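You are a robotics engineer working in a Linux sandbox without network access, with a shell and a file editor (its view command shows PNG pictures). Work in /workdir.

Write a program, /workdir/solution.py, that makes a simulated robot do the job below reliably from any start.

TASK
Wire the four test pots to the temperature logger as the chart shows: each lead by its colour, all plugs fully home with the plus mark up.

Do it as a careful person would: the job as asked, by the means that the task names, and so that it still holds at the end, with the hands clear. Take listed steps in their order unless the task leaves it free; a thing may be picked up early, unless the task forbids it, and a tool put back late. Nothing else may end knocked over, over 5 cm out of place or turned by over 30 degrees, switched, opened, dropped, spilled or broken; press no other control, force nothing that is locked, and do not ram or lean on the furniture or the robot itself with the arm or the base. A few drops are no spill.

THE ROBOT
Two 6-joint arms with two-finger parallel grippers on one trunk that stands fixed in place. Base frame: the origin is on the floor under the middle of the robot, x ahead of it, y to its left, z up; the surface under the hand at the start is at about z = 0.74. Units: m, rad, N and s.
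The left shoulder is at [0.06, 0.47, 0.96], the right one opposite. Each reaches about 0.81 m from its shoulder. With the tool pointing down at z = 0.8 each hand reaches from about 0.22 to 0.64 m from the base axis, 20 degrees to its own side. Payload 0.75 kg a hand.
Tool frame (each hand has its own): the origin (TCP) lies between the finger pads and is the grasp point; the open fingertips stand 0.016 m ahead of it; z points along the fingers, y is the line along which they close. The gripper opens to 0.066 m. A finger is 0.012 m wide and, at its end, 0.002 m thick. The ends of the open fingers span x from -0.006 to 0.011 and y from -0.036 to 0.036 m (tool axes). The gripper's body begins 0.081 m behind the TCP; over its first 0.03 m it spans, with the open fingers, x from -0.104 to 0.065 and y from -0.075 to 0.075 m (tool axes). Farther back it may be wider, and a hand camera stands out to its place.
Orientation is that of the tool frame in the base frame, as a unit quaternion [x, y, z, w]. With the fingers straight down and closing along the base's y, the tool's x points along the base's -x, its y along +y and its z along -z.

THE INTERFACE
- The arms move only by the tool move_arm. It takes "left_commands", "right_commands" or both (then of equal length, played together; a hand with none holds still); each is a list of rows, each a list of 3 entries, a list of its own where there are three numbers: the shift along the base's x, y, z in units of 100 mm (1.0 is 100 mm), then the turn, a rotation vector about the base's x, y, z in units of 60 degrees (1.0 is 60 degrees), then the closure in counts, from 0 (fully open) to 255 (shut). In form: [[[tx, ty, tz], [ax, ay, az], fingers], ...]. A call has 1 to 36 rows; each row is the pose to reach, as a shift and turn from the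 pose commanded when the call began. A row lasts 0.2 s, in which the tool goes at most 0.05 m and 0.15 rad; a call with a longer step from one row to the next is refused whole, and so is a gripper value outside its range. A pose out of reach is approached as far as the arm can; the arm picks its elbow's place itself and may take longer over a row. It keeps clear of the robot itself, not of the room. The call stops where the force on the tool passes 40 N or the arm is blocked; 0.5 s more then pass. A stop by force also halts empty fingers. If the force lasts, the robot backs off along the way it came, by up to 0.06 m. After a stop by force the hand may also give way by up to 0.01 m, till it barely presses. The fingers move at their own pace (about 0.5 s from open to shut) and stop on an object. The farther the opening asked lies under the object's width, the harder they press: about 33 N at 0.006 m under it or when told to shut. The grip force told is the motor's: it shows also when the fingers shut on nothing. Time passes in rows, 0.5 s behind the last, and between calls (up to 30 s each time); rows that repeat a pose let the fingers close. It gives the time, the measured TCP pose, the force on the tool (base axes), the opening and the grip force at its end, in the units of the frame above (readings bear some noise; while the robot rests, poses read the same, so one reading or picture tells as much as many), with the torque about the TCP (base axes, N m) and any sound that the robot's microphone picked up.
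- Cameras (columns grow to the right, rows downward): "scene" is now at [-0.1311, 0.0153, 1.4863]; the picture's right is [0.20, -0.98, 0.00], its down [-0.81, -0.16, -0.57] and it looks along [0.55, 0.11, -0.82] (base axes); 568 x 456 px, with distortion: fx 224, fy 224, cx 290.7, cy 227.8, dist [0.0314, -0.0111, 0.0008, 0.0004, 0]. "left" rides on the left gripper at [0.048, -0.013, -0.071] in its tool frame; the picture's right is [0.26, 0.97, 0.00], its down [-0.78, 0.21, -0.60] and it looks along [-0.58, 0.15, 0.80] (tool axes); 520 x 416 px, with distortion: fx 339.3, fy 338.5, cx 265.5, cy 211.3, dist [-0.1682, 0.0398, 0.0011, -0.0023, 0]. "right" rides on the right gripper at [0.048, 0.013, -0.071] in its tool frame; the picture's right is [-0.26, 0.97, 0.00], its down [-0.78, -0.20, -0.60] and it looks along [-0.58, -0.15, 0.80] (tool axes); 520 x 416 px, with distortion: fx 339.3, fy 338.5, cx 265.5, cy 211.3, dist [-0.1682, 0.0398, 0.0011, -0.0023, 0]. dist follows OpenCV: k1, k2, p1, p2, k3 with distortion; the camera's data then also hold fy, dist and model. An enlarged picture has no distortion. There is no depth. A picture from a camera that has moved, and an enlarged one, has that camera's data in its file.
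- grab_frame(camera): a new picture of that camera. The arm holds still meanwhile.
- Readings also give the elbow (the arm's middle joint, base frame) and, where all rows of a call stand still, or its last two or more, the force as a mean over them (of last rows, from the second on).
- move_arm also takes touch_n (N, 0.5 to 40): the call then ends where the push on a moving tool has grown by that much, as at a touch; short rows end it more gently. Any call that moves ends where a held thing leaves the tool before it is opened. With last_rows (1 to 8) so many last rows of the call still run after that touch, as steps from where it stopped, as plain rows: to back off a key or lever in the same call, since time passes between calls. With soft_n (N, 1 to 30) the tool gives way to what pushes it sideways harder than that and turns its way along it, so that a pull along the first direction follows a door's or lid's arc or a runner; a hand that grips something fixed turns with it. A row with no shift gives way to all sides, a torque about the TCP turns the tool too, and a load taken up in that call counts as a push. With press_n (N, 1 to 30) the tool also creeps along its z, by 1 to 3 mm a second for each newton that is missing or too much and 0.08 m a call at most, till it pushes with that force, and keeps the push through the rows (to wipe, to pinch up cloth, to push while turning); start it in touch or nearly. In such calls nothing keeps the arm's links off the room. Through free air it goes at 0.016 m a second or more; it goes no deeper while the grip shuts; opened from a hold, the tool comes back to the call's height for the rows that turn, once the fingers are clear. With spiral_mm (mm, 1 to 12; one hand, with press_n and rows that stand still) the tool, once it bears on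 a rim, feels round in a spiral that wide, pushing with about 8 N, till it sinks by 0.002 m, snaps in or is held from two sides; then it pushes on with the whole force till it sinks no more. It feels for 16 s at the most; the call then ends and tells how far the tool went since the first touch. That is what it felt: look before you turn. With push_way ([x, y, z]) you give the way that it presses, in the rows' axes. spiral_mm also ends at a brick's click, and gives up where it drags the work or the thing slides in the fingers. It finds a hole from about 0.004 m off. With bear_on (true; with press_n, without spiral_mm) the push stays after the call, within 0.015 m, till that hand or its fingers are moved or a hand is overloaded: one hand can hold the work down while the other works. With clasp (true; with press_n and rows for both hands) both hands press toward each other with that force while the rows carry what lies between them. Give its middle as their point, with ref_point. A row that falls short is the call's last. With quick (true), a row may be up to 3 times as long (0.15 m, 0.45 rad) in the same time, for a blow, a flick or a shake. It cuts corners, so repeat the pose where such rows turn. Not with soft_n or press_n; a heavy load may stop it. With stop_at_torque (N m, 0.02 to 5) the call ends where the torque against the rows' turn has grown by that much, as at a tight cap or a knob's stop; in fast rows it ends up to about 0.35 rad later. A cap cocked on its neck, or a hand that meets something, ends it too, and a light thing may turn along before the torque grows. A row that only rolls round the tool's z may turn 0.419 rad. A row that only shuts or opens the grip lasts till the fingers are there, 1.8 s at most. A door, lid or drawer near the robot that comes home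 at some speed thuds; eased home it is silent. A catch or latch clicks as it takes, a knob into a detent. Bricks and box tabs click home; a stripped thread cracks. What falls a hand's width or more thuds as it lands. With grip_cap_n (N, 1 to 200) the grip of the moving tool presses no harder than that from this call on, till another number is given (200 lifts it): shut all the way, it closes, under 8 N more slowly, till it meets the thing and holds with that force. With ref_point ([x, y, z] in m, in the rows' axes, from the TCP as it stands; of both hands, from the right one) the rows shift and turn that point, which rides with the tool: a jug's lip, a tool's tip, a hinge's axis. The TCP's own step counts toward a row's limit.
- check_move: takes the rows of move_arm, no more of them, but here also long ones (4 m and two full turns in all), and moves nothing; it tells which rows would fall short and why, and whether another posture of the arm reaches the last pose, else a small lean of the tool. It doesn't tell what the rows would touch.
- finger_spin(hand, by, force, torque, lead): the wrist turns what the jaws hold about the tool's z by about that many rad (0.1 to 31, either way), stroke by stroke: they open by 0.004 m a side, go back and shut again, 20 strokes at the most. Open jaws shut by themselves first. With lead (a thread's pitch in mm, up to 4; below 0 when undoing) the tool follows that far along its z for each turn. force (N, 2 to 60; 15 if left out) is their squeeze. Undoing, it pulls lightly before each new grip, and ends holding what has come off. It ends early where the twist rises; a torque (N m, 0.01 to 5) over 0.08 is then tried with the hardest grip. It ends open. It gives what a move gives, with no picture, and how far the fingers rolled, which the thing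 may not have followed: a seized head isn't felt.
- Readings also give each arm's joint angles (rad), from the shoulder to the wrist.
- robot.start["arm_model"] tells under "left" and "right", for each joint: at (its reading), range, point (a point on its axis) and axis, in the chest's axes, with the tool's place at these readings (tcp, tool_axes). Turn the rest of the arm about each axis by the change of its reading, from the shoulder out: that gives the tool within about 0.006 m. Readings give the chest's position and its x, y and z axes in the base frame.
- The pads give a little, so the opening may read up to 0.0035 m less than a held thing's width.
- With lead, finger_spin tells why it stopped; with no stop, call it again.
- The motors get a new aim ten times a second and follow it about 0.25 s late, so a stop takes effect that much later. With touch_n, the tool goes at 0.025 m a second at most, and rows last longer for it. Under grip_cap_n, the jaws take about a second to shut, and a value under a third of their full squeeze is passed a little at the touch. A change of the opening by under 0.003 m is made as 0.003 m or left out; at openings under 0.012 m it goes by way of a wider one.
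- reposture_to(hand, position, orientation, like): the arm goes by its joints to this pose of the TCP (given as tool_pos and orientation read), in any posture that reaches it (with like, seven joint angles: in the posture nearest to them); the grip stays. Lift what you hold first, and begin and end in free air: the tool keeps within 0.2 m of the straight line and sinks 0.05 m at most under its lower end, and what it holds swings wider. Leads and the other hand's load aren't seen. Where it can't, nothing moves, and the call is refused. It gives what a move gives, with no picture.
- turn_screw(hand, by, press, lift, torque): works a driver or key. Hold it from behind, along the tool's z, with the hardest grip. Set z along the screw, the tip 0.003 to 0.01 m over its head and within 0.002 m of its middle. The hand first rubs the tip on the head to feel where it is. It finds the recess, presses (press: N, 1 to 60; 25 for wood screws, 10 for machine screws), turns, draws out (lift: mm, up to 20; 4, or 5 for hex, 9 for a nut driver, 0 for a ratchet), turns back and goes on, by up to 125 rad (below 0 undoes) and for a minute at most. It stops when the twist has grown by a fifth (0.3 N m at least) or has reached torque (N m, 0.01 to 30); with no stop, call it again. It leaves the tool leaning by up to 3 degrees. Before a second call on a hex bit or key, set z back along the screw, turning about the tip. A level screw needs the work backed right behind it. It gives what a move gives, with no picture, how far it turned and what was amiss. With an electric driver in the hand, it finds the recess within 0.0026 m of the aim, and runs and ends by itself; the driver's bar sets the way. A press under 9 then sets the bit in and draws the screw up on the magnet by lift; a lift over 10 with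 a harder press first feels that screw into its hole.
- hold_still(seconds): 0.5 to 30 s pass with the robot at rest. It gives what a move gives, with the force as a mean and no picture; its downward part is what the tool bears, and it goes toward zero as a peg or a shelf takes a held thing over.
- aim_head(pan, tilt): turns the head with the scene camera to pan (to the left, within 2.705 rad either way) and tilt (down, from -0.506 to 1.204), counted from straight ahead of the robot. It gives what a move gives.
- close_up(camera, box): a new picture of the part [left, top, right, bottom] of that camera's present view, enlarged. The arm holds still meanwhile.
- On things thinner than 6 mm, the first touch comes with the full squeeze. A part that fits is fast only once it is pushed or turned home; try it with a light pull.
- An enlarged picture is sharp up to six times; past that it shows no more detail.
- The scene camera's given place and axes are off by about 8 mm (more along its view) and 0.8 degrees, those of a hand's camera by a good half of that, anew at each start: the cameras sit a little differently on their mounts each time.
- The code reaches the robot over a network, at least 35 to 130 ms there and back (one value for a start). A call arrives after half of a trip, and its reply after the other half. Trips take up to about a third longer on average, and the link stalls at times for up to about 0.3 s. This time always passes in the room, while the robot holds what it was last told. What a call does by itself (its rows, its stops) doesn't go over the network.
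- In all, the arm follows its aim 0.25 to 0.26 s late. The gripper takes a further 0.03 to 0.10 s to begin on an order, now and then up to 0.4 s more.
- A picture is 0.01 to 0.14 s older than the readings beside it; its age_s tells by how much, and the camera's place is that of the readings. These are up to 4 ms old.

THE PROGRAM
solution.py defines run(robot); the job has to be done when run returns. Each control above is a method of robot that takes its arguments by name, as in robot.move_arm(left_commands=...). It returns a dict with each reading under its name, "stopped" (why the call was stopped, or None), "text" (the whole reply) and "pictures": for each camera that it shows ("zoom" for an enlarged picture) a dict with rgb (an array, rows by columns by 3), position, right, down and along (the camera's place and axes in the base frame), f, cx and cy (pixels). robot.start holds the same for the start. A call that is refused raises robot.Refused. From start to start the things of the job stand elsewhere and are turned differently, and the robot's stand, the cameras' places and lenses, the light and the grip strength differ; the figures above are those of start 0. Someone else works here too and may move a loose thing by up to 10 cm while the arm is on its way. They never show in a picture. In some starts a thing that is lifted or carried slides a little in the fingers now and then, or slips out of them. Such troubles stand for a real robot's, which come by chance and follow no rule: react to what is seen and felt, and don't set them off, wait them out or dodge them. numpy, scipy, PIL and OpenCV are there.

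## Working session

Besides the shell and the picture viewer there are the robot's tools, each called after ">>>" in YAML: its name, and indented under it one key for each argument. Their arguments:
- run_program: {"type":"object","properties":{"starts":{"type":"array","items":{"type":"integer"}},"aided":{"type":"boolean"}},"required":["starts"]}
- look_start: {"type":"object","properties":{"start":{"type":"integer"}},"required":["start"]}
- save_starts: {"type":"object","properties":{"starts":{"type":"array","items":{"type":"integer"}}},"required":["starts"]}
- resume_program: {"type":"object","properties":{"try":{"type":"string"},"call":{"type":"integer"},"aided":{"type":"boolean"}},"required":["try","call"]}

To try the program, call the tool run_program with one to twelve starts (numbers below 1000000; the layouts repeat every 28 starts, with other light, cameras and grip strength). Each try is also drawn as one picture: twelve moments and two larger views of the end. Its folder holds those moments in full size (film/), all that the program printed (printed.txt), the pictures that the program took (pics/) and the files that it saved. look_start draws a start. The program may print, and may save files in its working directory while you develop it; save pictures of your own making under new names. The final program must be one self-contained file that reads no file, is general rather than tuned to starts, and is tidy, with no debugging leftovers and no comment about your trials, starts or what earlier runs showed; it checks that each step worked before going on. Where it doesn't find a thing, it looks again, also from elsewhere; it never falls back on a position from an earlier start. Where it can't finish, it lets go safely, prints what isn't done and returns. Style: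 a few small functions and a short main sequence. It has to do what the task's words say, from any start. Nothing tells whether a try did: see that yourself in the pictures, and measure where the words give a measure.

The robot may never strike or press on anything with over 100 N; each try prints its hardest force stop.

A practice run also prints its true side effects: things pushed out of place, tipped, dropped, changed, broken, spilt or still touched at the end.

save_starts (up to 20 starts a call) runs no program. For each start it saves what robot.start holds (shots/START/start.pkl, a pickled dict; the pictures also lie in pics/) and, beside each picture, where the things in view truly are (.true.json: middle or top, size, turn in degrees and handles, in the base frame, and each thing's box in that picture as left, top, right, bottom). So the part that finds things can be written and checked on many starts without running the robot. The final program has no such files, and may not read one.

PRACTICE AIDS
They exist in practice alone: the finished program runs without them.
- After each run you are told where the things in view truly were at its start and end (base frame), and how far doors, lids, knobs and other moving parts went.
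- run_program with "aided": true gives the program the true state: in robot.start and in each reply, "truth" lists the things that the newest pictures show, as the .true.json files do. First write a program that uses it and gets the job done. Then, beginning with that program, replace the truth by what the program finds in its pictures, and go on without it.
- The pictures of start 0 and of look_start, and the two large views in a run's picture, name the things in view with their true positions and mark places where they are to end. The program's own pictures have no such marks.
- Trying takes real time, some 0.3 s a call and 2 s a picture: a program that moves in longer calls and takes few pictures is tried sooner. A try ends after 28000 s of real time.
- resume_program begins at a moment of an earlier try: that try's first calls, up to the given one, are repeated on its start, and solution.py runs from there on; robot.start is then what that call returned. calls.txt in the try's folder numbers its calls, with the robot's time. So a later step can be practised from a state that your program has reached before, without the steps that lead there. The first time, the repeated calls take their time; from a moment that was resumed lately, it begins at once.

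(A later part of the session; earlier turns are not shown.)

```bash
cd /workdir && ls && wc -l core.py && cat stub.py && sed -n 1,330p core.py
```

```text
__pycache__
a22.py
a25.py
ba.py
ba2.py
bear.pkl
claims
col.py
core.py
core_a.py
core_c.py
core_d.py
core_e.py
core_f.py
core_g.py
core_h.py
core_i.py
dbg.py
dev.py
exp1.py
exp2.py
exp3.py
exp4.py
kin.py
maps.sh
meas.py
mkset.py
mont.py
o1.txt
o2.txt
o3.txt
pfit.py
pics
prof
rec.py
runs
set.pkl
short.py
shots
shove_026_start58.pkl
shove_027_start82.pkl
snaps.py
solution.py
start0
stub.py
sv.py
t1.py
t10.py
t11.py
t12.py
t13.py
t14.py
t15.py
t16.py
t17.py
t18.py
t19.py
t2.py
t20.py
t21.py
t22.py
t23.py
t24.py
t25.py
t26.py
t27.py
t28.py
t29.py
t3.py
t30.py
t31.py
t32.py
t33.py
t34.py
t35.py
t36.py
t37.py
t38.py
t39.py
t4.py
t40.py
t41.py
t42.py
t43.py
t44.py
t45.py
t46.py
t5.py
t6.py
t7.py
t8.py
t9.py
tips.py
tr.py
turn.npy
v
1274 core.py
import sys; sys.path.insert(0,'/workdir')
import core, dbg
from rec import Rec
def run(robot):
    robot=Rec(robot); dbg.hook(robot); core.run(robot)
"""Wires the four test pots to the temperature logger as the chart shows.

Plug and socket frames: x is the way of insertion, y left, z up; the origin lies
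between the pins (holes) on the mating face, so both frames coincide when a plug is home.
"""
import contextlib
import itertools

import cv2
import numpy as np
from numpy.linalg import inv, norm
from scipy import ndimage, sparse
from scipy.optimize import least_squares
from scipy.sparse.csgraph import dijkstra

MM = 0.001
DEG = np.pi / 180
TABLE = 0.74
GRID = 2 * MM

# Plugs: body size, marks on the top face; per colour its hue, hue range and least saturation.
BODY = np.array([34.3, 25.2, 12.7]) * MM
PIN, TAIL = 14.5 * MM, 48 * MM
PLUS, MINUS = np.array([[-8.7, -5.25, 6.35], [-8.5, 5.95, 6.35]]) * MM
COLOURS = {"orange": (22, 12, 0.45), "yellow": (49, 12, 0.40),
           "green": (131, 35, 0.20), "purple": (275, 28, 0.18)}

# Leads: length, the widest span of their plugs, and the headings along the loop that they make at rest.
LEAD, SPAN = 0.45, 0.385
HALF_LOOP = np.array([-14, -54, -60, -30, 10, 40, 76, 89, 89]) * DEG
LOOP = np.r_[HALF_LOOP, np.pi - HALF_LOOP[::-1]]

# A loose plug is turned outward by its lead: from these spans on, to these headings.
TURNING_SPANS, TURNS = [0.21, 0.27, 0.32], np.array([35, 55, 75, -75, -55, -35]) * DEG

# Nearer to the robot than this, a loose plug must not be shoved on toward the table's edge.
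SAFE_FROM_EDGE = 0.34

# Sockets: place along the row, and printed marks as (y, z, area, dark) in mm.
SOCKET_HEIGHT = 40 * MM
ROW = {"pot 1": 0.310, "pot 2": 0.195, "CH 1": 0.075, "CH 2": 0.025,
       "CH 3": -0.025, "CH 4": -0.075, "pot 3": -0.195, "pot 4": -0.310}
HOLES = [(5.5, 0, 28, 1), (-5.5, 0, 21, 1)]
CHANNEL_MARKS = HOLES + [(-9.55, -14.9, 34, 0), (14.0, 21.75, 57, 0), (1.05, 21.8, 68, 0)]
POT_MARKS = HOLES + [(-10.55, -13.45, 34, 1), (17.95, -27.3, 27, 1), (9.55, -27.7, 32, 1),
                     (0.35, -28.0, 31, 1), (-8.3, -28.05, 35, 1), (-16.05, -28.0, 27, 1)]

# From how far a socket is first looked at, and where the pins are aimed in one attempt after the other, as (y, z).
STAND_OFF = 0.09
AIMS = np.array([(0, 0.2), (0, 0.9), (0, -0.6), (0.8, 0.4), (-0.8, 0.4), (0, 1.4)]) * MM

# Hand (tool frame): the fingertip's lowest corner, one finger's wedge, the edges of the body.
FINGERTIP = np.array([0.0105, 0, 0.016])
FINGER = np.array([(x, y, 0.016) for x in (-0.006, 0.011) for y in (0.0008, 0.003)]
                  + [(x, y, -0.02) for x in (-0.009, 0.017) for y in (0.0016, 0.015)])
HAND = np.array(list(itertools.product((-0.104, -0.05, 0, 0.065), (-0.075, 0, 0.075), (-0.081, -0.111))))
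FULL_GAP, NARROW_GAP = 0.066, 0.035
TILTS = np.array([2, 8, 13, 18, 22, 26, 30, 33, 36, 39, 42]) * DEG

# Arm: lengths of upper arm, forearm and hand; per joint half the dead band of its friction (rad) and its stiffness.
PLATFORM = 0.165
UPPER_ARM, FOREARM, WRIST = 0.306, 0.300, 0.200
PLAY = np.array([3, 18, 6, 3.5, 3.5, 3.5]) * 1e-3
STIFFNESS = np.array([120, 280, 340, 60, 180, 60])

# Head: pan and tilt from which the bench is looked at.
GAZES = [(0.05, 0.75), (0.2, 0.85), (-0.1, 0.65)]


class Setback(Exception):
    """A step did not work out; it may be tried again."""


def first_to_work(step, choices):
    """Tries a step with one choice after the other until it works out."""
    for choice in choices[:-1]:
        try:
            return step(choice)
        except Setback as setback:
            print(f"trying again: {setback}")
    return step(choices[-1])


# ---------------------------------------------------------------- geometry

def frame(shift=(0, 0, 0), turn=(0, 0, 0)):
    pose = np.eye(4)
    pose[:3, :3] = cv2.Rodrigues(np.array(turn, float))[0]
    pose[:3, 3] = shift
    return pose


def apply(pose, points):
    return np.asarray(points, float) @ pose[:3, :3].T + pose[:3, 3]


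def offset(start, end):
    """Shift and turn (base axes) that lead from one pose to another."""
    turn = end[:3, :3] @ start[:3, :3].T
    axis = np.array([turn[2, 1] - turn[1, 2], turn[0, 2] - turn[2, 0], turn[1, 0] - turn[0, 1]]) / 2
    angle = np.arctan2(norm(axis), (np.trace(turn) - 1) / 2)
    return np.r_[end[:3, 3] - start[:3, 3], axis * angle / max(norm(axis), 1e-12)]


def yaw(pose):
    return np.arctan2(pose[1, 0], pose[0, 0])


def raised(pose, height):
    return frame((0, 0, height)) @ pose


def from_axes(x, y, z, origin):
    pose = frame(origin)
    u, _, v = np.linalg.svd(np.column_stack([x, y, z]))
    pose[:3, :3] = u @ v
    return pose


def refine(guess, misfit, doubt, start=None):
    """The pose near `guess` with the least misfit; `doubt` is the guess's error in mm and degrees."""
    unit = np.repeat(doubt, 6 // len(doubt)) * np.repeat([MM, DEG], 3)

    def pose(step):
        return guess @ frame(*np.split(step * unit, 2))

    def residuals(step):
        errors = misfit(pose(step))
        return np.r_[np.sign(errors) * np.sqrt(4 * np.log1p(errors ** 2 / 4)), step]

    first = np.zeros(6) if start is None else offset(np.eye(4), inv(guess) @ start) / unit
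    return pose(least_squares(lambda shifted: residuals(shifted - 1), first + 1, max_nfev=30, ftol=1e-4).x - 1)


# ---------------------------------------------------------------- pictures

class View:
    """A picture with its camera's lens and pose."""

    def __init__(self, picture, pose=None):
        self.rgb = np.ascontiguousarray(picture["rgb"], np.uint8)
        self.focal = np.array([picture["f"], picture.get("fy", picture["f"])])
        self.centre = np.array([picture["cx"], picture["cy"]])
        self.dist = np.array(picture.get("dist", np.zeros(5)), float)
        self.clear = np.ones(self.rgb.shape[:2], np.uint8)
        self.pose = from_axes(*(picture[key] for key in ("right", "down", "along", "position"))) if pose is None else pose

    def project(self, points):
        local = apply(inv(self.pose), points)
        depth = np.maximum(local[..., 2], MM)
        x, y = np.clip(local[..., 0] / depth, -1.5, 1.5), np.clip(local[..., 1] / depth, -1.5, 1.5)
        k1, k2, p1, p2, k3 = self.dist
        r = x * x + y * y
        gain = 1 + r * (k1 + r * (k2 + r * k3))
        bent = [x * gain + 2 * p1 * x * y + p2 * (r + 2 * x * x),
                y * gain + 2 * p2 * x * y + p1 * (r + 2 * y * y)]
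        return np.stack(bent, -1) * self.focal + self.centre

    def at_height(self, point, height):
        """Slides a point along its line of sight to this height."""
        ray = point - self.pose[:3, 3]
        return point + ray * (height - point[2]) / ray[2]

    def sample(self, points, picture=None):
        """What the picture shows at a grid of points; zero outside it."""
        pixels = self.project(points).astype(np.float32)
        return cv2.remap(self.rgb if picture is None else picture, pixels[..., 0], pixels[..., 1], cv2.INTER_LINEAR)

    def cover(self, corners):
        """Notes that a convex thing in the foreground hides a part of the picture."""
        cv2.fillConvexPoly(self.clear, cv2.convexHull(np.round(self.project(corners)).astype(np.int32)), 0)


class Camera:
    def __init__(self, robot, name):
        self.robot, self.name = robot, name
        self.lens = robot.start["pictures"][name]

    def look(self):
        self.lens = self.robot.grab_frame(camera=self.name)["pictures"][self.name]
        return View(self.lens)

    def zoom(self, point, times, pose=None):
        """An enlarged picture around a point; `pose` is the camera's, if it has moved."""
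        whole = View(self.lens, pose)
        size = np.array(whole.rgb.shape[1::-1])
        corner = np.clip(whole.project(point) - size / times / 2, 0, size - size / times)
        box = [int(v) for v in np.r_[corner, corner + size / times]]
        return View(self.robot.close_up(camera=self.name, box=box)["pictures"]["zoom"])


def face_grid(pose, ys, zs, step):
    """Points on a pose's y-z plane, laid out as one sees it from the front (ranges in mm)."""
    y, z = np.meshgrid(np.arange(ys[1], ys[0], -step), np.arange(zs[1], zs[0], -step))
    return apply(pose, np.stack([0 * y, y, z], -1) * MM)


def disc(size):
    return cv2.getStructuringElement(cv2.MORPH_ELLIPSE, (int(size) | 1,) * 2)


def blobs(mask):
    """Label picture, then centre (column, row), area and size of each connected patch."""
    _, labels, stats, centres = cv2.connectedComponentsWithStats(mask.astype(np.uint8))
    return labels, centres[1:], stats[1:, 4], stats[1:, 2:4]


def cheapest_way(toll, start, end):
    """The cells on the cheapest way across a grid."""
    tolls, steps = toll.ravel(), toll.shape[1] * np.array([0, 1, 1, 1]) + [1, 0, -1, 1]
    edges = [(tolls[step:] + tolls[:-step]) * length for step, length in zip(steps, np.sqrt([1, 1, 2, 2]))]
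    first, last = np.ravel_multi_index(np.transpose([start, end]), toll.shape)
    onward, way = dijkstra(sparse.diags(edges, steps, format="csr"), False, last, True)[1], [first]
    while way[-1] != last:
        way.append(onward[way[-1]])
    return np.transpose(np.unravel_index(way, toll.shape))


def hsv_of(rgb):
    return cv2.cvtColor(cv2.GaussianBlur(rgb.astype(np.float32) / 255, (0, 0), 0.8), cv2.COLOR_RGB2HSV)


def tinted(hsv, hue, spread, saturation):
    return (abs(hsv[..., 0] - hue) < spread) & (hsv[..., 1] > saturation) & (hsv[..., 2] > 0.15)


# ---------------------------------------------------------------- sockets

def marks_of(socket):
    """The marks on the face that bears this socket, its own holes first."""
    if socket.startswith("pot"):
        return np.array(POT_MARKS)
    channels = sorted((ROW[name] - ROW[socket] for name in ROW if name.startswith("CH")), key=abs)
    return np.vstack([np.array(CHANNEL_MARKS) + [y / MM, 0, 0, 0] for y in channels])


def marks_seen(view, face, width, height, step=0.25):
    """Small dark and bright patches on a face, as rows of (y, z, area, dark) in mm."""
    grid = face_grid(face, (-width, width), (-height, height), step)
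    red = cv2.GaussianBlur(view.sample(grid)[..., 0].astype(np.float32), (0, 0), 1)
    hidden = view.sample(grid, view.clear) == 0
    wide, narrow = (np.ones((int(size / step) | 1,) * 2, np.uint8) for size in (10, 6))
    ground, ink = cv2.morphologyEx(red, cv2.MORPH_OPEN, narrow), cv2.dilate(red, narrow)
    masks = [(2 * red > ground + ink) & (ink > 1.5 * ground), red < 0.66 * cv2.morphologyEx(red, cv2.MORPH_CLOSE, wide)]
    found = []
    for dark, mask in enumerate(masks):
        _, centres, areas, sizes = blobs(mask | hidden)
        found += [(*([width, height] - centre * step), area * step ** 2, dark)
                  for centre, area, size in zip(centres, areas, sizes)
                  if area * step ** 2 > 8 and size.max() * step < 16 and size.max() < 1.9 * size.min()]
    return np.array(found).reshape(-1, 4)


def match(model, seen, reach):
    """Pairs of model marks and seen marks of the same kind and size within `reach` mm."""
    apart = norm(model[:, None, :2] - seen[None, :, :2], axis=2)
    alike = (model[:, None, 3] == seen[None, :, 3]) & (abs(np.log(seen[None, :, 2] / model[:, None, 2])) < 0.45)
    apart = np.where(alike, apart, np.inf)
    good = apart.min(1, initial=np.inf) < reach
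    return np.flatnonzero(good), apart[good].argmin(1) if good.any() else []


def spot_holes(view, guess, model, reach):
    """Moves the guess onto the pair of holes around which most marks fit."""
    seen = marks_seen(view, guess, reach + abs(model[:, 0]).max() + 15, reach + 40)
    options = []
    for left, right in itertools.permutations(seen[seen[:, 3] == 1], 2):
        span, middle = left[:2] - right[:2], (left[:2] + right[:2]) / 2
        if 9 < span[0] < 13.5 and abs(span[1]) < 1.6 and left[2] > right[2] and norm(middle) < reach:
            turn = np.array([[span[0], span[1]], [-span[1], span[0]]]) / 11
            placed = np.c_[model[:, :2] @ turn + middle, model[:, 2] * np.linalg.det(turn), model[:, 3]]
            fits = match(placed, seen, 2.5 + 0.06 * norm(model[:, :2], axis=1))[0]
            if 0 in fits and 1 in fits:
                options.append((2 * norm(middle) / reach - len(fits), middle, span))
    if not options:
        raise Setback("the socket's holes are not in view")
    _, middle, span = min(options, key=lambda option: option[0])
    pose = guess @ frame((0, *middle * MM), (np.arctan2(span[1], span[0]), 0, 0))
    pose[:3, 3] += (pose[:3, 3] - view.pose[:3, 3]) * (11 / norm(span) - 1)
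    return pose


def find_socket(view, guess, socket, reach, doubt):
    """The socket's pose, and how many marks bear it out."""
    model = marks_of(socket)
    pose = spot_holes(view, guess, model, reach)
    pixel = view.focal[0] * MM / norm(pose[:3, 3] - view.pose[:3, 3])
    for slack in (0.06, 0.02, 0):
        seen = marks_seen(view, pose, abs(model[:, 0]).max() + 20, 45)
        known, found = match(model, seen, 1.0 + slack * (30 + norm(model[:, :2], axis=1)))
        if len(known) < 2:
            raise Setback("the socket's marks don't fit")
        points = np.c_[np.zeros(len(known)), model[known, :2]] * MM
        pixels = view.project(apply(pose, np.c_[np.zeros(len(known)), seen[found, :2]] * MM))
        noise = np.hypot(0.2, 0.06 * pixel)
        pose = refine(guess, lambda p: (view.project(apply(p, points)) - pixels).ravel() / noise, doubt, pose)
    return pose, len(known)


def find_logger(view, guess, reach, doubt):
    """The pose of CH 2; as the channels look alike, the marks of all four have to bear it out."""
    pose, _ = find_socket(view, guess, "CH 2", reach, doubt)
    for name in ("CH 2", "CH 1", "CH 3"):
        with contextlib.suppress(Setback):
            seen, count = find_socket(view, pose @ frame((0, ROW[name] - ROW["CH 2"], 0)), "CH 2", 12, doubt)
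            if count > 3 * len(CHANNEL_MARKS):
                return seen
    raise Setback("the logger's front is not in view")


def fit_holes(view, guess, doubt):
    """The socket's pose from as much of its holes' rims as the pins leave in view."""
    holes = np.array(HOLES)

    def misfit(pose, points):
        eye, points = apply(inv(pose), view.pose[:3, 3]), apply(inv(pose), points)
        on_face = (eye + (points - eye) * eye[0] / (eye[0] - points[:, :1]))[:, 1:] / MM
        return (norm(on_face[:, None] - holes[:, :2], axis=2) - np.sqrt(holes[:, 2] / np.pi)).min(1)

    grid = face_grid(guess, (-12, 12), (-6.5, 6.5), 0.2)
    red = cv2.GaussianBlur(view.sample(grid)[..., 0].astype(np.float32), (0, 0), 1.2)
    clear = ndimage.binary_erosion(view.sample(grid, view.clear), iterations=2)
    dark = ndimage.binary_fill_holes(red < 0.66 * np.percentile(red * clear, 85))
    rims, pose = grid[dark & ~ndimage.binary_erosion(dark) & clear], guess
    for reach in (3, 1.5, 0.6):
        rim = rims[abs(misfit(pose, rims)) < reach]
        if len(rim) < 35:
            raise Setback("the socket's holes are hidden")
        pose = refine(guess, lambda p: misfit(p, rim) / reach, doubt, pose)
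    return pose
```

```bash
cd /workdir && sed -n 330,800p core.py
```

```text
    return pose


# ---------------------------------------------------------------- plugs

def rounded_body(radius=1.9 * MM):
    ways = np.array([way for way in itertools.product((0, 0.5, 1), repeat=3) if max(way) == 1])
    corner = BODY / 2 - radius + radius * ways / norm(ways, axis=1)[:, None]
    return np.vstack([corner * signs for signs in itertools.product((1, -1), repeat=3)]) - [BODY[0] / 2, 0, 0]


SHELL = rounded_body()
MIDDLE = np.array([-BODY[0] / 2, 0, 0])


def outline(corners):
    """The corners of the convex outline around some pixels, and the outward normal of each side."""
    hull = corners[cv2.convexHull(corners.astype(np.float32), returnPoints=False)[:, 0]]
    sides = np.roll(hull, -1, 0) - hull
    return hull, np.c_[sides[:, 1], -sides[:, 0]] / np.maximum(norm(sides, axis=1), 1e-9)[:, None]


def edges_near(chroma, corners, reach, count=120):
    """The pixels near an outline at which the colour falls off most steeply, where it clearly does."""
    hull, normals = outline(corners)
    ring = np.vstack([hull, hull[:1]])
    along = np.r_[0, np.cumsum(norm(np.diff(ring, axis=0), axis=1))]
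    stations = (np.arange(count) + 0.5) / count * along[-1]
    points = np.stack([np.interp(stations, along, values) for values in ring.T], -1)
    rays = points[:, None] + np.arange(-reach, reach, 0.25)[:, None] * normals[np.searchsorted(along, stations) - 1, None]
    fall = -ndimage.gaussian_filter1d(ndimage.map_coordinates(chroma, rays.T[::-1], order=1, mode="nearest"), 3, 0, 1)
    steepest = fall.argmax(0)
    clear = (fall.max(0) > 0.012 * np.percentile(chroma, 99.5)) & (steepest > 0) & (steepest < len(fall) - 1)
    return rays[np.arange(count), steepest][clear]


def plus_near(view, plug):
    """The pixel in the middle of the plus mark, as a list of one, or of none if there is no such mark."""
    x, y = np.mgrid[-5.5:5.6:0.25, -5.5:5.6:0.25]
    grid = apply(plug, PLUS + np.stack([x, y, 0 * x], -1) * MM)
    shade = cv2.GaussianBlur(view.sample(grid).max(2).astype(np.float32), (0, 0), 1)
    labels, _, areas, sizes = blobs(shade < 0.8 * cv2.morphologyEx(shade, cv2.MORPH_CLOSE, disc(18)))
    marks = np.flatnonzero((areas > 150) & (areas < 640) & (sizes.min(1) > 16))
    return np.array([view.project(grid[labels == 1 + mark].mean(0)) for mark in marks[:1]]).reshape(-1, 2)


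def table_grid(xs, ys, step):
    """Points at the height of a lying plug's middle; rows run along x, columns along y."""
    x, y = np.meshgrid(np.arange(*xs, step), np.arange(*ys, step), indexing="ij")
    return np.stack([x, y, np.full_like(x, TABLE + BODY[2] / 2)], -1)


def spot_plugs(show, grid, colour, headings):
    """Rough poses of the plugs of one colour, the clearest first; `show` gives the colours seen at a grid of points."""
    low, hsv, high = (hsv_of(show(grid + [0, 0, z])) for z in (-5 * MM, 0, 5 * MM))
    tint = (tinted(low, *COLOURS[colour]) & tinted(high, *COLOURS[colour])).astype(np.float32)
    dark = ((hsv[..., 2] < 0.45 * np.percentile(hsv[..., 2], 75)) * (1 - tint)).astype(np.float32)
    step = norm(grid[0, 1] - grid[0, 0]) / MM
    u, v = np.mgrid[-int(30 / step):int(30 / step) + 1, -int(30 / step):int(30 / step) + 1] * step
    scores = []
    for heading in headings:
        x, y = u * np.cos(heading) + v * np.sin(heading), abs(v * np.cos(heading) - u * np.sin(heading))
        body, boot = (abs(x) < 18) & (y < 12.5), (abs(x + 24) < 4) & (y < 3)
        rim = (abs(x) < 25) & (y < 19) & ~body
        scores.append(cv2.filter2D(tint, -1, body / body.sum() - 0.5 * rim / rim.sum())
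                      + cv2.filter2D(dark, -1, 0.3 * boot / boot.sum()))
    best, found = np.max(scores, 0), []
    while best.max() > 0.55:
        at = np.unravel_index(best.argmax(), best.shape)
        heading = headings[np.argmax([score[at] for score in scores])]
        found.append(frame(grid[at], (0, 0, heading)) @ frame(-MIDDLE))
        best[norm(grid - grid[at], axis=2) < 0.023] = 0
    return found


def fit_plug(view, guess, colour, doubt):
    """The plug's pose from its outline and its plus mark, and whether that mark is seen."""
    pixel = view.focal[0] * MM / norm(apply(guess, MIDDLE) - view.pose[:3, 3])
    chroma = cv2.GaussianBlur(view.rgb @ np.cos((COLOURS[colour][0] - np.array([0, 120, 240])) * DEG), (0, 0), 0.8)
    noise, pose = np.hypot(0.5, 0.08 * pixel), guess
    for reach in (6, 4, 2, 1, 0.6):
        edge = edges_near(chroma, view.project(apply(pose, SHELL)), reach * pixel + 2)
        if len(edge) < 55:
            raise Setback(f"the {colour} plug's outline is unclear")
        plus = plus_near(view, pose)[:reach < 4]

        def misfit(pose):
            hull, normals = outline(view.project(apply(pose, SHELL)))
            outside = (edge @ normals.T - (hull * normals).sum(1)).max(1)
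            return np.r_[outside / 2, (plus - view.project(apply(pose, PLUS))).ravel()] / (reach * noise)

        pose = refine(guess, misfit, doubt, pose)
    return pose, len(plus) > 0


# ---------------------------------------------------------------- arms

def grasp(tilt, height=1.8 * MM):
    """The tool's pose in the frame of a plug that it holds by the sides, leaning forward, the tips at this height."""
    return frame((-0.0205, 0, height - BODY[2] / 2), (0, np.pi - tilt, 0)) @ frame(-FINGERTIP)


def finger_corner(views, mount, side):
    """Where in the tool frame an open fingertip's corner seems to be, from pictures with different backgrounds."""
    x, y = np.meshgrid(np.arange(-25, 28, 0.1), np.arange(12, 62, 0.1), indexing="ij")
    grid = np.stack([x * MM, side * y * MM, np.full_like(x, FINGERTIP[2])], -1)
    shade = np.max([view.sample(apply(view.pose @ inv(mount), grid)).max(2) for view in views], 0)
    finger, ground = np.percentile(shade, [10, 80])
    dark = cv2.morphologyEx((shade < 0.65 * finger + 0.35 * ground).astype(np.float32), cv2.MORPH_OPEN, disc(5))
    u, v = np.mgrid[-70:71, -70:71]
    wedge = (v > 0) & (u < -0.38 * v)
    fit = cv2.filter2D(dark, -1, wedge / wedge.sum() - ~wedge / (~wedge).sum())
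    near = norm(grid - grid[np.unravel_index(fit.argmax(), fit.shape)], axis=2) < 1.2 * MM
    return grid.reshape(-1, 3)[np.argmax(0.83 * x - 0.56 * y + 50 * dark + 100 * near)]


class Arm:
    """One arm and its camera. `aim` is the commanded posture; `error` is by how much the joints are off their readings."""

    def __init__(self, robot, side):
        self.robot, self.side = robot, side
        model = robot.start["arm_model"][side]
        chest = from_axes(*robot.start["chest axes"], robot.start["chest position"])
        self.zero, self.range, points, axes = (np.delete(model[key], 2, 0) for key in ("at", "range", "point", "axis"))
        self.points, self.axes = apply(chest, points), axes @ chest[:3, :3].T
        self.tool = chest @ from_axes(*model["tool_axes"], model["tcp"])
        self.error = np.zeros(6)
        self.take(robot.start)
        self.aim, self.grip, self.shift, self.held = self.joints, 0, np.eye(4), None
        self.camera = Camera(robot, side)
        self.mount = self.given_mount = inv(self.pose) @ View(self.camera.lens).pose

    def take(self, reply):
        *axis, w = reply[self.side + "_orientation"]
        turn = np.array(axis) * 2 * np.arctan2(norm(axis), w) / max(norm(axis), 1e-9)
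        self.locate(frame(reply[self.side + "_tool_pos"], turn), np.delete(reply[self.side + "_joint angles"], 2))
        self.gap = reply[self.side + "_finger_gap"]
        self.force = np.array(reply[self.side + "_force"])
        self.stopped, self.heard = reply["stopped"], reply.get("heard") or ""

    def locate(self, pose, joints):
        """Works out the true posture and pose from the ones that are read."""
        self.joints = self.solve(pose, joints) + self.error
        self.pose = self.forward(self.joints)[0]

    def forward(self, joints):
        """The tool's pose at these joint angles, and its Jacobian."""
        link, axes, points = np.eye(4), [], []
        for axis, point, angle in zip(self.axes, self.points, joints - self.zero):
            axes.append(link[:3, :3] @ axis)
            points.append(apply(link, point))
            turn = frame(turn=axis * angle)
            link = link @ frame(point - apply(turn, point)) @ turn
        pose = link @ self.tool
        return pose, np.vstack([np.cross(axes, pose[:3, 3] - np.array(points)).T, np.transpose(axes)])

    def solve(self, target, joints, count=6):
        """Joint angles for a pose; with count 3, for its position alone and with the wrist as it is."""
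        joints = joints.copy()
        for _ in range(40):
            pose, jacobian = self.forward(joints)
            error, jacobian = offset(pose, target)[:count], jacobian[:count, :count]
            step = np.linalg.solve(jacobian.T @ jacobian + 1e-4 * np.eye(count), jacobian.T @ error)
            joints[:count] += step / max(1, abs(step).max() / 0.4)
            joints[2] = max(joints[2], 0.3)
            if norm(error) < 2e-5:
                break
        return joints

    def posture(self, target, near=None):
        """Joint angles for a pose, with the wrist bent the way that keeps the forearm nearly unrolled."""
        near = self.joints if near is None else near
        joints = self.solve(target, near)
        options = [joints, np.r_[joints[:3], joints[3] + np.pi, -joints[4], joints[5] + np.pi]]
        for option in options:
            option[3:] = (option[3:] + np.pi) % (2 * np.pi) - np.pi
        return min(options, key=lambda q: abs(q[3]) + 0.3 * abs(q - near).sum() + 9 * (abs(q[5]) > 2.9))

    def strain(self, pose):
        """How awkward a pose is: by a stretched elbow, a straight wrist, or the hand's nearness to the robot's platform."""
        wrist = apply(pose, (0, 0, -WRIST)) - self.points[1]
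        reach, room = norm(wrist), apply(pose, HAND)[:, 0].min() - PLATFORM
        if reach > 0.597 or room < 0:
            return np.inf
        along = (reach ** 2 + UPPER_ARM ** 2 - FOREARM ** 2) / (2 * reach)
        up = np.cross(wrist, np.cross((0, 0, 1), wrist))
        elbow = wrist * along / reach + up / norm(up) * np.sqrt(UPPER_ARM ** 2 - along ** 2)
        bend = norm(np.cross((wrist - elbow) / FOREARM, pose[:3, 2]))
        return (max(reach - 0.54, 0) / 0.02) ** 2 + (max(0.36 - bend, 0) / 0.08) ** 2 + (max(0.035 - room, 0) / 0.012) ** 2

    def send(self, aims):
        """Commands a series of postures, in rows that are short enough."""
        path, aims = [self.aim], list(aims)
        while aims:
            step = offset(self.forward(path[-1])[0], self.forward(aims[0])[0])
            if norm(step[:3]) < 0.04 and norm(step[3:]) < 0.12:
                path.append(aims.pop(0))
            else:
                aims.insert(0, (path[-1] + aims[0]) / 2)
        for at in range(0, len(path) - 1, 36):
            start, *poses = (self.forward(aim - self.error)[0] for aim in path[at:at + 37])
            steps = [offset(start, pose) for pose in poses]
            rows = [[list(step[:3] * 10), list(step[3:] / (60 * DEG)), self.grip] for step in steps]
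            self.take(self.robot.move_arm(**{self.side + "_commands": rows}))
            self.aim = self.joints if self.stopped else path[at + len(rows)]
            if self.stopped:
                raise Setback(f"the {self.side} arm {self.stopped}")

    def move(self, *targets, pace=0.02, free=True):
        """Goes straight through the poses, each joint commanded ahead by its dead band."""
        begin, here, aims = self.joints, self.joints, [self.aim]
        for target in targets:
            first, last = here, self.posture(target, here)
            start = self.forward(first)[0]
            way = offset(start, self.forward(last)[0])
            count = int(max(norm(way[:3]) / pace, norm(way[3:]) / 0.08, abs(last - first).max() / 0.15)) + 1
            for share in np.r_[1:count, count - 0.4, count - 0.1, count] / count:
                joints = self.solve(frame(start[:3, 3] + share * way[:3]), first + share * (last - first), 3)
                moving = abs(joints - here) > 0.3e-3
                aims.append(np.where(moving, joints + np.sign(joints - here) * PLAY, aims[-1] + joints - here))
                here = joints
        self.send(aims[1:])
        if free:
            lead = aims[-1] - here
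            slid = (self.joints - begin) * np.sign(lead) > 2e-3 if len(aims) < 8 else abs(lead) > 0.9 * PLAY
            self.aim = np.where(slid, self.joints + lead, self.aim)

    def nudge(self, shift):
        self.send([self.solve(frame(shift) @ self.forward(self.aim)[0], self.aim)])

    def creep(self, target):
        """Nudges the tool onto a pose against the joints' friction, but eases off what it comes to bear on."""
        for _ in range(4):
            miss = offset(self.pose, target)[:3]
            if self.force[2] < 9 and norm(miss) > 1.5 * MM:
                self.nudge(miss * min(1, 0.008 / norm(miss)))
        if self.force[2] > 9:
            self.glide(self.joints)

    def glide(self, aim):
        """Eases the command over to another posture."""
        count = int(abs(aim - self.aim).max() / 0.05) + 2
        self.send([self.aim + (aim - self.aim) * share / count for share in range(1, count + 1)])

    def push(self, plug, force):
        """Bears on the held plug along its pins, at a pose, with this force beyond the joints' friction."""
        joints = self.solve(plug @ inv(self.held), self.joints)
        pose, jacobian = self.forward(joints)
        way = plug[:3, 0] * np.sign(force)
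        torques = jacobian.T @ np.r_[way, np.cross(plug[:3, 3] - pose[:3, 3], way)] * abs(force)
        turning = np.linalg.lstsq(jacobian, np.r_[way, 0, 0, 0], rcond=1e-3)[0]
        self.glide(joints + np.clip(turning / 0.3, -1, 1) * PLAY + torques / STIFFNESS)

    def open_to(self, gap):
        self.grip = int(round(255 * (1 - gap / FULL_GAP)))
        self.send([self.aim])

    def zoom(self, point, times):
        view = self.camera.zoom(point, times, self.pose @ self.mount)
        self.locate(view.pose @ inv(self.given_mount), self.joints - self.error)
        view.pose = self.pose @ self.mount
        for side in (1, -1):
            view.cover(apply(self.pose, (FINGER + [0, self.gap / 2, 0]) * [1, side, 1]))
        return view

    def level(self, seen, true):
        """Learns the joints' errors, which mostly cancel at the tool's tip, from a thing whose true axes are known."""
        in_tool = inv(self.pose) @ seen
        spread = inv(self.forward(self.posture(self.over(0.35, 0.28, 0.8)))[1]) * np.repeat([3.5 * MM, 2.3 * DEG], 3)
        for _ in range(2):
            step = spread @ np.linalg.pinv(self.forward(self.joints)[1][3:] @ spread) @ offset(self.pose @ in_tool, true)[3:]
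            self.error, self.joints, self.aim = self.error + step, self.joints + step, self.aim + step
            self.pose = self.forward(self.joints)[0]
        return self.pose @ in_tool

    def over(self, x, y, z):
        """The pose that points straight down at a place on this arm's own side."""
        return frame((x, y * np.sign(self.points[1, 1]), z), (0, np.pi, 0))

    def park(self):
        """Goes out of the head camera's way, high beside the bench."""
        goal = self.over(0.30, 0.54, 1.0)
        for _ in range(3):
            if norm(offset(self.pose, goal)[:3]) > 0.04:
                self.move(goal, pace=0.03)

    def calibrate(self):
        """Finds where the hand camera truly sits, from the corners of the open fingertips."""
        views = [View(self.camera.lens)]
        for y in (0.3, 0.4):
            self.move(self.over(0.30, y, 1.0), pace=0.03)
            views.append(self.camera.look())
        sums, pulls = np.zeros((3, 3)), np.zeros(3)
        for side in (1, -1):
            ray = finger_corner(views, self.mount, side) - self.mount[:3, 3]
            across = np.eye(3) - np.outer(ray, ray) / (ray @ ray)
            sums, pulls = sums + across, pulls + across @ (FINGERTIP + [0, side * FULL_GAP / 2, 0])
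        self.mount = frame(np.linalg.solve(sums, pulls) - self.mount[:3, 3]) @ self.mount


# ---------------------------------------------------------------- the bench

def blue_row(view):
    """Roughly where the logger's front is: the place at which the blue of logger and pots fits best."""
    x, y = np.meshgrid(np.arange(0.3, 0.8, 0.005), np.arange(-0.35, 0.35, 0.005))
    places = np.stack([x, y, np.full_like(x, TABLE)], -1)

    def blue(*spots):
        rgb = np.array([view.sample(places + spot) for spot in itertools.product(*spots)]) / view.rgb.mean((0, 1))
        return np.clip((rgb[..., 2] - rgb[..., 0]) / (rgb.sum(-1) + 1e-3), 0, 0.06).mean(0)

    logger = np.linspace(-0.1, 0.1, 11)
    pots = [ROW[name] + side for name in ROW if name.startswith("pot") for side in (-0.03, 0, 0.03)]
    score = (blue([0], logger, [0.005, 0.015, 0.05, 0.09]) + blue([0.01, 0.07], logger, [0.098])
             + blue([0.04], pots, [0.07, 0.08]) - blue([-0.012, -0.03], logger, [0])
             - blue([0], [-0.125, 0.125], [0.01, 0.03, 0.05]))
    return frame(places.reshape(-1, 3)[score.argmax()] + [0, 0, SOCKET_HEIGHT])


def find_row(eye):
    """The pose of the row of sockets, in the middle of the logger's front."""
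    guess = blue_row(View(eye.lens))
    view = eye.zoom(guess[:3, 3], 6)
    pose = find_logger(view, guess @ frame((0, ROW["CH 2"], 0)), 45, (40, 3))
    left, right = (view.at_height(apply(pose, (0, y - ROW["CH 2"], 0)), TABLE + SOCKET_HEIGHT) for y in (0.1, -0.1))
    return frame((left + right) / 2, (0, 0, np.arctan2(right[0] - left[0], left[1] - right[1])))


def flat_chart(view):
    """The colours of the chart's leads from top to bottom, and the chart seen squarely, with 60 pixels to a line."""
    hsv, bars = hsv_of(view.rgb), {}
    for colour, tint in COLOURS.items():
        labels, _, _, sizes = blobs(tinted(hsv, *tint))
        if sizes[:, 0].max(initial=0) < 80:
            raise Setback(f"the chart's {colour} lead is not in view")
        rows, columns = np.nonzero(labels == 1 + sizes[:, 0].argmax())
        ends = np.array([columns.min(), columns.max()])
        bars[colour] = np.c_[ends, np.polyval(np.polyfit(columns, rows, 1), ends)]
    colours = sorted(bars, key=lambda colour: bars[colour][0, 1])
    square = np.array([(x, 37.0 + 60 * line) for line in range(4) for x in (120, 370)])
    warp = cv2.findHomography(np.vstack([bars[colour] for colour in colours]), square)[0]
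    return colours, cv2.warpPerspective(view.rgb[..., 0], warp, (490, 240))


def pair_off(prints, labels):
    """For each piece of print the name of the label that shows the same."""
    def likeness(names):
        return sum(cv2.matchTemplate(labels[name], piece, cv2.TM_CCOEFF_NORMED).max() for name, piece in zip(names, prints))

    second, best = sorted(itertools.permutations(labels), key=likeness)[-2:]
    if likeness(best) - likeness(second) < 0.12:
        raise Setback("the chart is hard to read")
    return best


def read_chart(eye, row):
    """For each colour the pot and the channel that the chart joins with it."""
    colours, chart = flat_chart(eye.zoom(apply(row, (0.26, 0, 0.12)), 3.2))
    around, z = np.meshgrid(np.arange(1, -1, -0.0155), np.arange(90, 35, -0.7))
    wall = np.stack([75 - 45 * np.cos(around), 45 * np.sin(around), z], -1) * MM
    number = face_grid(np.eye(4), (-28, -4), (10, 34), 0.44)
    pots, channels = {}, {}
    for middle in (0.25, 0, -0.25):
        view = eye.zoom(apply(row, (0.05, middle, 0.03)), 5)
        for name in (name for name in ROW if abs(ROW[name] - middle) < 0.1):
            labels, points = (pots, wall) if middle else (channels, number)
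            labels[name] = view.sample(apply(row, points + [0, ROW[name], 0]))[..., 0]
    lines = np.split(chart, 4)
    return dict(zip(colours, zip(pair_off([line[14:46, 12:110] for line in lines], pots),
                                 pair_off([line[12:48, 440:468] for line in lines], channels))))


class Bench:
    """The sockets and the chart, and the table as the head camera last showed it."""

    def __init__(self, robot, gaze):
        self.eye, self.gaze = Camera(robot, "scene"), None
        self.turn_head(gaze)
        self.row = find_row(self.eye)
        self.chart = read_chart(self.eye, self.row)
        self.sockets = {name: self.row @ frame((0, y, 0)) for name, y in ROW.items()}
        self.grid = table_grid((0.18, self.row[0, 3] + 0.06), (-0.6, 0.7), GRID)

    def turn_head(self, gaze):
        if gaze != self.gaze:
            self.eye.robot.aim_head(pan=gaze[0], tilt=gaze[1])
            self.eye.look()
            self.gaze = gaze

    def survey(self, gaze):
        """Maps the table: how strongly each place shows each colour, how bare it is, and where the robot hides it."""
        self.turn_head(gaze)
        self.tiles = [self.eye.zoom((self.row[0, 3] - 0.13, y, TABLE), 3.8) for y in (0.42, 0.05, -0.32)]
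        self.read_map()

    def read_map(self):
        rgb = np.max([tile.sample(self.grid) for tile in self.tiles], 0) / np.median(self.show(self.grid), (0, 1))
        hue, saturation, value = cv2.split(cv2.cvtColor(rgb.astype(np.float32), cv2.COLOR_RGB2HSV))
        self.tints = {colour: np.clip(saturation / least, 0, 1) * np.clip(2.2 - 1.6 * abs(hue - own) / spread, 0, 1)
                      for colour, (own, spread, least) in COLOURS.items()}
        self.bare = 1 - np.max([*self.tints.values(), np.clip(3 - 4 * value, 0, 1)], 0)
        shade = cv2.morphologyEx((value < 0.6).astype(np.uint8), cv2.MORPH_OPEN, np.ones((3, 41)))
        self.hidden = ndimage.binary_dilation(shade, iterations=2) & (self.grid[..., 0] < 0.35)

    def show(self, grid):
        rgb = np.max([tile.sample(grid) for tile in self.tiles], 0)
        x, y, _ = np.moveaxis(apply(inv(self.row), grid), 2, 0)
        rgb[(rgb.max(2) == 0) | (x > -0.006) & (abs(y) < 0.35)] = np.median(rgb, (0, 1))
        return rgb

    def tile(self, pose):
        return min(self.tiles, key=lambda view: norm(view.project(pose[:3, 3]) / view.rgb.shape[1::-1] - 0.5))

    def loose(self, colour, count):
        """The plugs of this colour that lie on the table, from left to right."""
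        return sorted(spot_plugs(self.show, self.grid, colour, np.arange(0, 360, 10) * DEG)[:count], key=lambda plug: -plug[1, 3])

    def holds(self, name, colour):
        """Whether a plug of this colour is at the socket."""
        x, y = np.mgrid[-55:12, -26:27]
        top = apply(self.sockets[name], np.stack([x * MM, y * MM, np.full(x.shape, BODY[2] / 2)], -1))
        tint = tinted(hsv_of(self.tile(self.sockets[name]).sample(top)), *COLOURS[colour])
        return ndimage.uniform_filter(tint.astype(float), (28, 18), mode="constant").max() > 0.7

    def clash(self, tool):
        """How far the box around the hand's body would reach into the room of logger or pots."""
        x, y, z = apply(inv(self.row) @ tool, HAND).T
        fronts = np.min([0.38 - abs(y), x + 0.005, 0.07 - z], 0)
        pots = np.min([0.38 - abs(y), abs(y) - 0.13, x - 0.02, 0.118 - z], 0)
        return max(fronts.max(), pots.max(), 0)

    def cell(self, point):
        """The cell of the map in which a point shows."""
        place = self.tile(frame(point)).at_height(point, self.grid[0, 0, 2])
        return np.clip(np.round((place - self.grid[0, 0])[:2] / GRID), 1, np.array(self.bare.shape) - 2).astype(int)

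    def trace(self, colour, plugs):
        """The cells of the map along a lead, from the one plug's front to the other's."""
        toll = np.where(self.hidden, 2, 41 - 40 * self.tints[colour] + 400 * self.bare ** 2)
        toll[:, [0, -1]] = 1e4
        fronts, middles, tails = ([self.cell(apply(plug, (x, 0, 0))) for plug in plugs] for x in (0, MIDDLE[0], -TAIL))
        for middle in middles:
            cv2.circle(toll, middle[::-1].tolist(), int(0.024 / GRID), 1e3, -1)
        first, last = (np.linspace(front, tail, int(TAIL / GRID)).round().astype(int) for front, tail in zip(fronts, tails))
        return np.vstack([first, cheapest_way(toll, *tails), last[::-1]])


# ---------------------------------------------------------------- handling

def get_bearings(arm, bench, back):
    """Looks at the whole logger with the hand camera, to relate this arm to the head camera."""
    side = np.sign(arm.points[1, 1])
    stand = bench.row @ frame((-back, 0.035 * side, 0.10), (0, 0, -15 * DEG * side))
    arm.move(stand @ frame(turn=(0, 135 * DEG, 0)), pace=0.03)
    socket = bench.sockets["CH 2"]
    seen = find_logger(arm.zoom(socket[:3, 3], 1), socket, 80, (20, 4))
    arm.shift = arm.level(seen, socket) @ inv(socket)


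def sight_plug(arm, guess, colour):
    """The pose of a plug that lies under the hand."""
    x, y, _ = middle = apply(guess, MIDDLE)
    view = arm.zoom(middle, 1.4)
    grid = table_grid((x - 0.06, x + 0.06), (y - 0.06, y + 0.06), 1.5 * MM) + [0, 0, middle[2] - TABLE - BODY[2] / 2]
    near = [plug for plug in spot_plugs(view.sample, grid, colour, yaw(guess) + np.arange(-15, 16, 5) * DEG)
            if norm(apply(plug, MIDDLE) - middle) < 0.025]
    if not near:
        raise Setback(f"the {colour} plug is not where it was")
    seen, plus = fit_plug(view, near[0], colour, (8, 8, 5, 2, 2, 6))
    if not plus:
        raise Setback(f"the {colour} plug doesn't show its plus mark")
```

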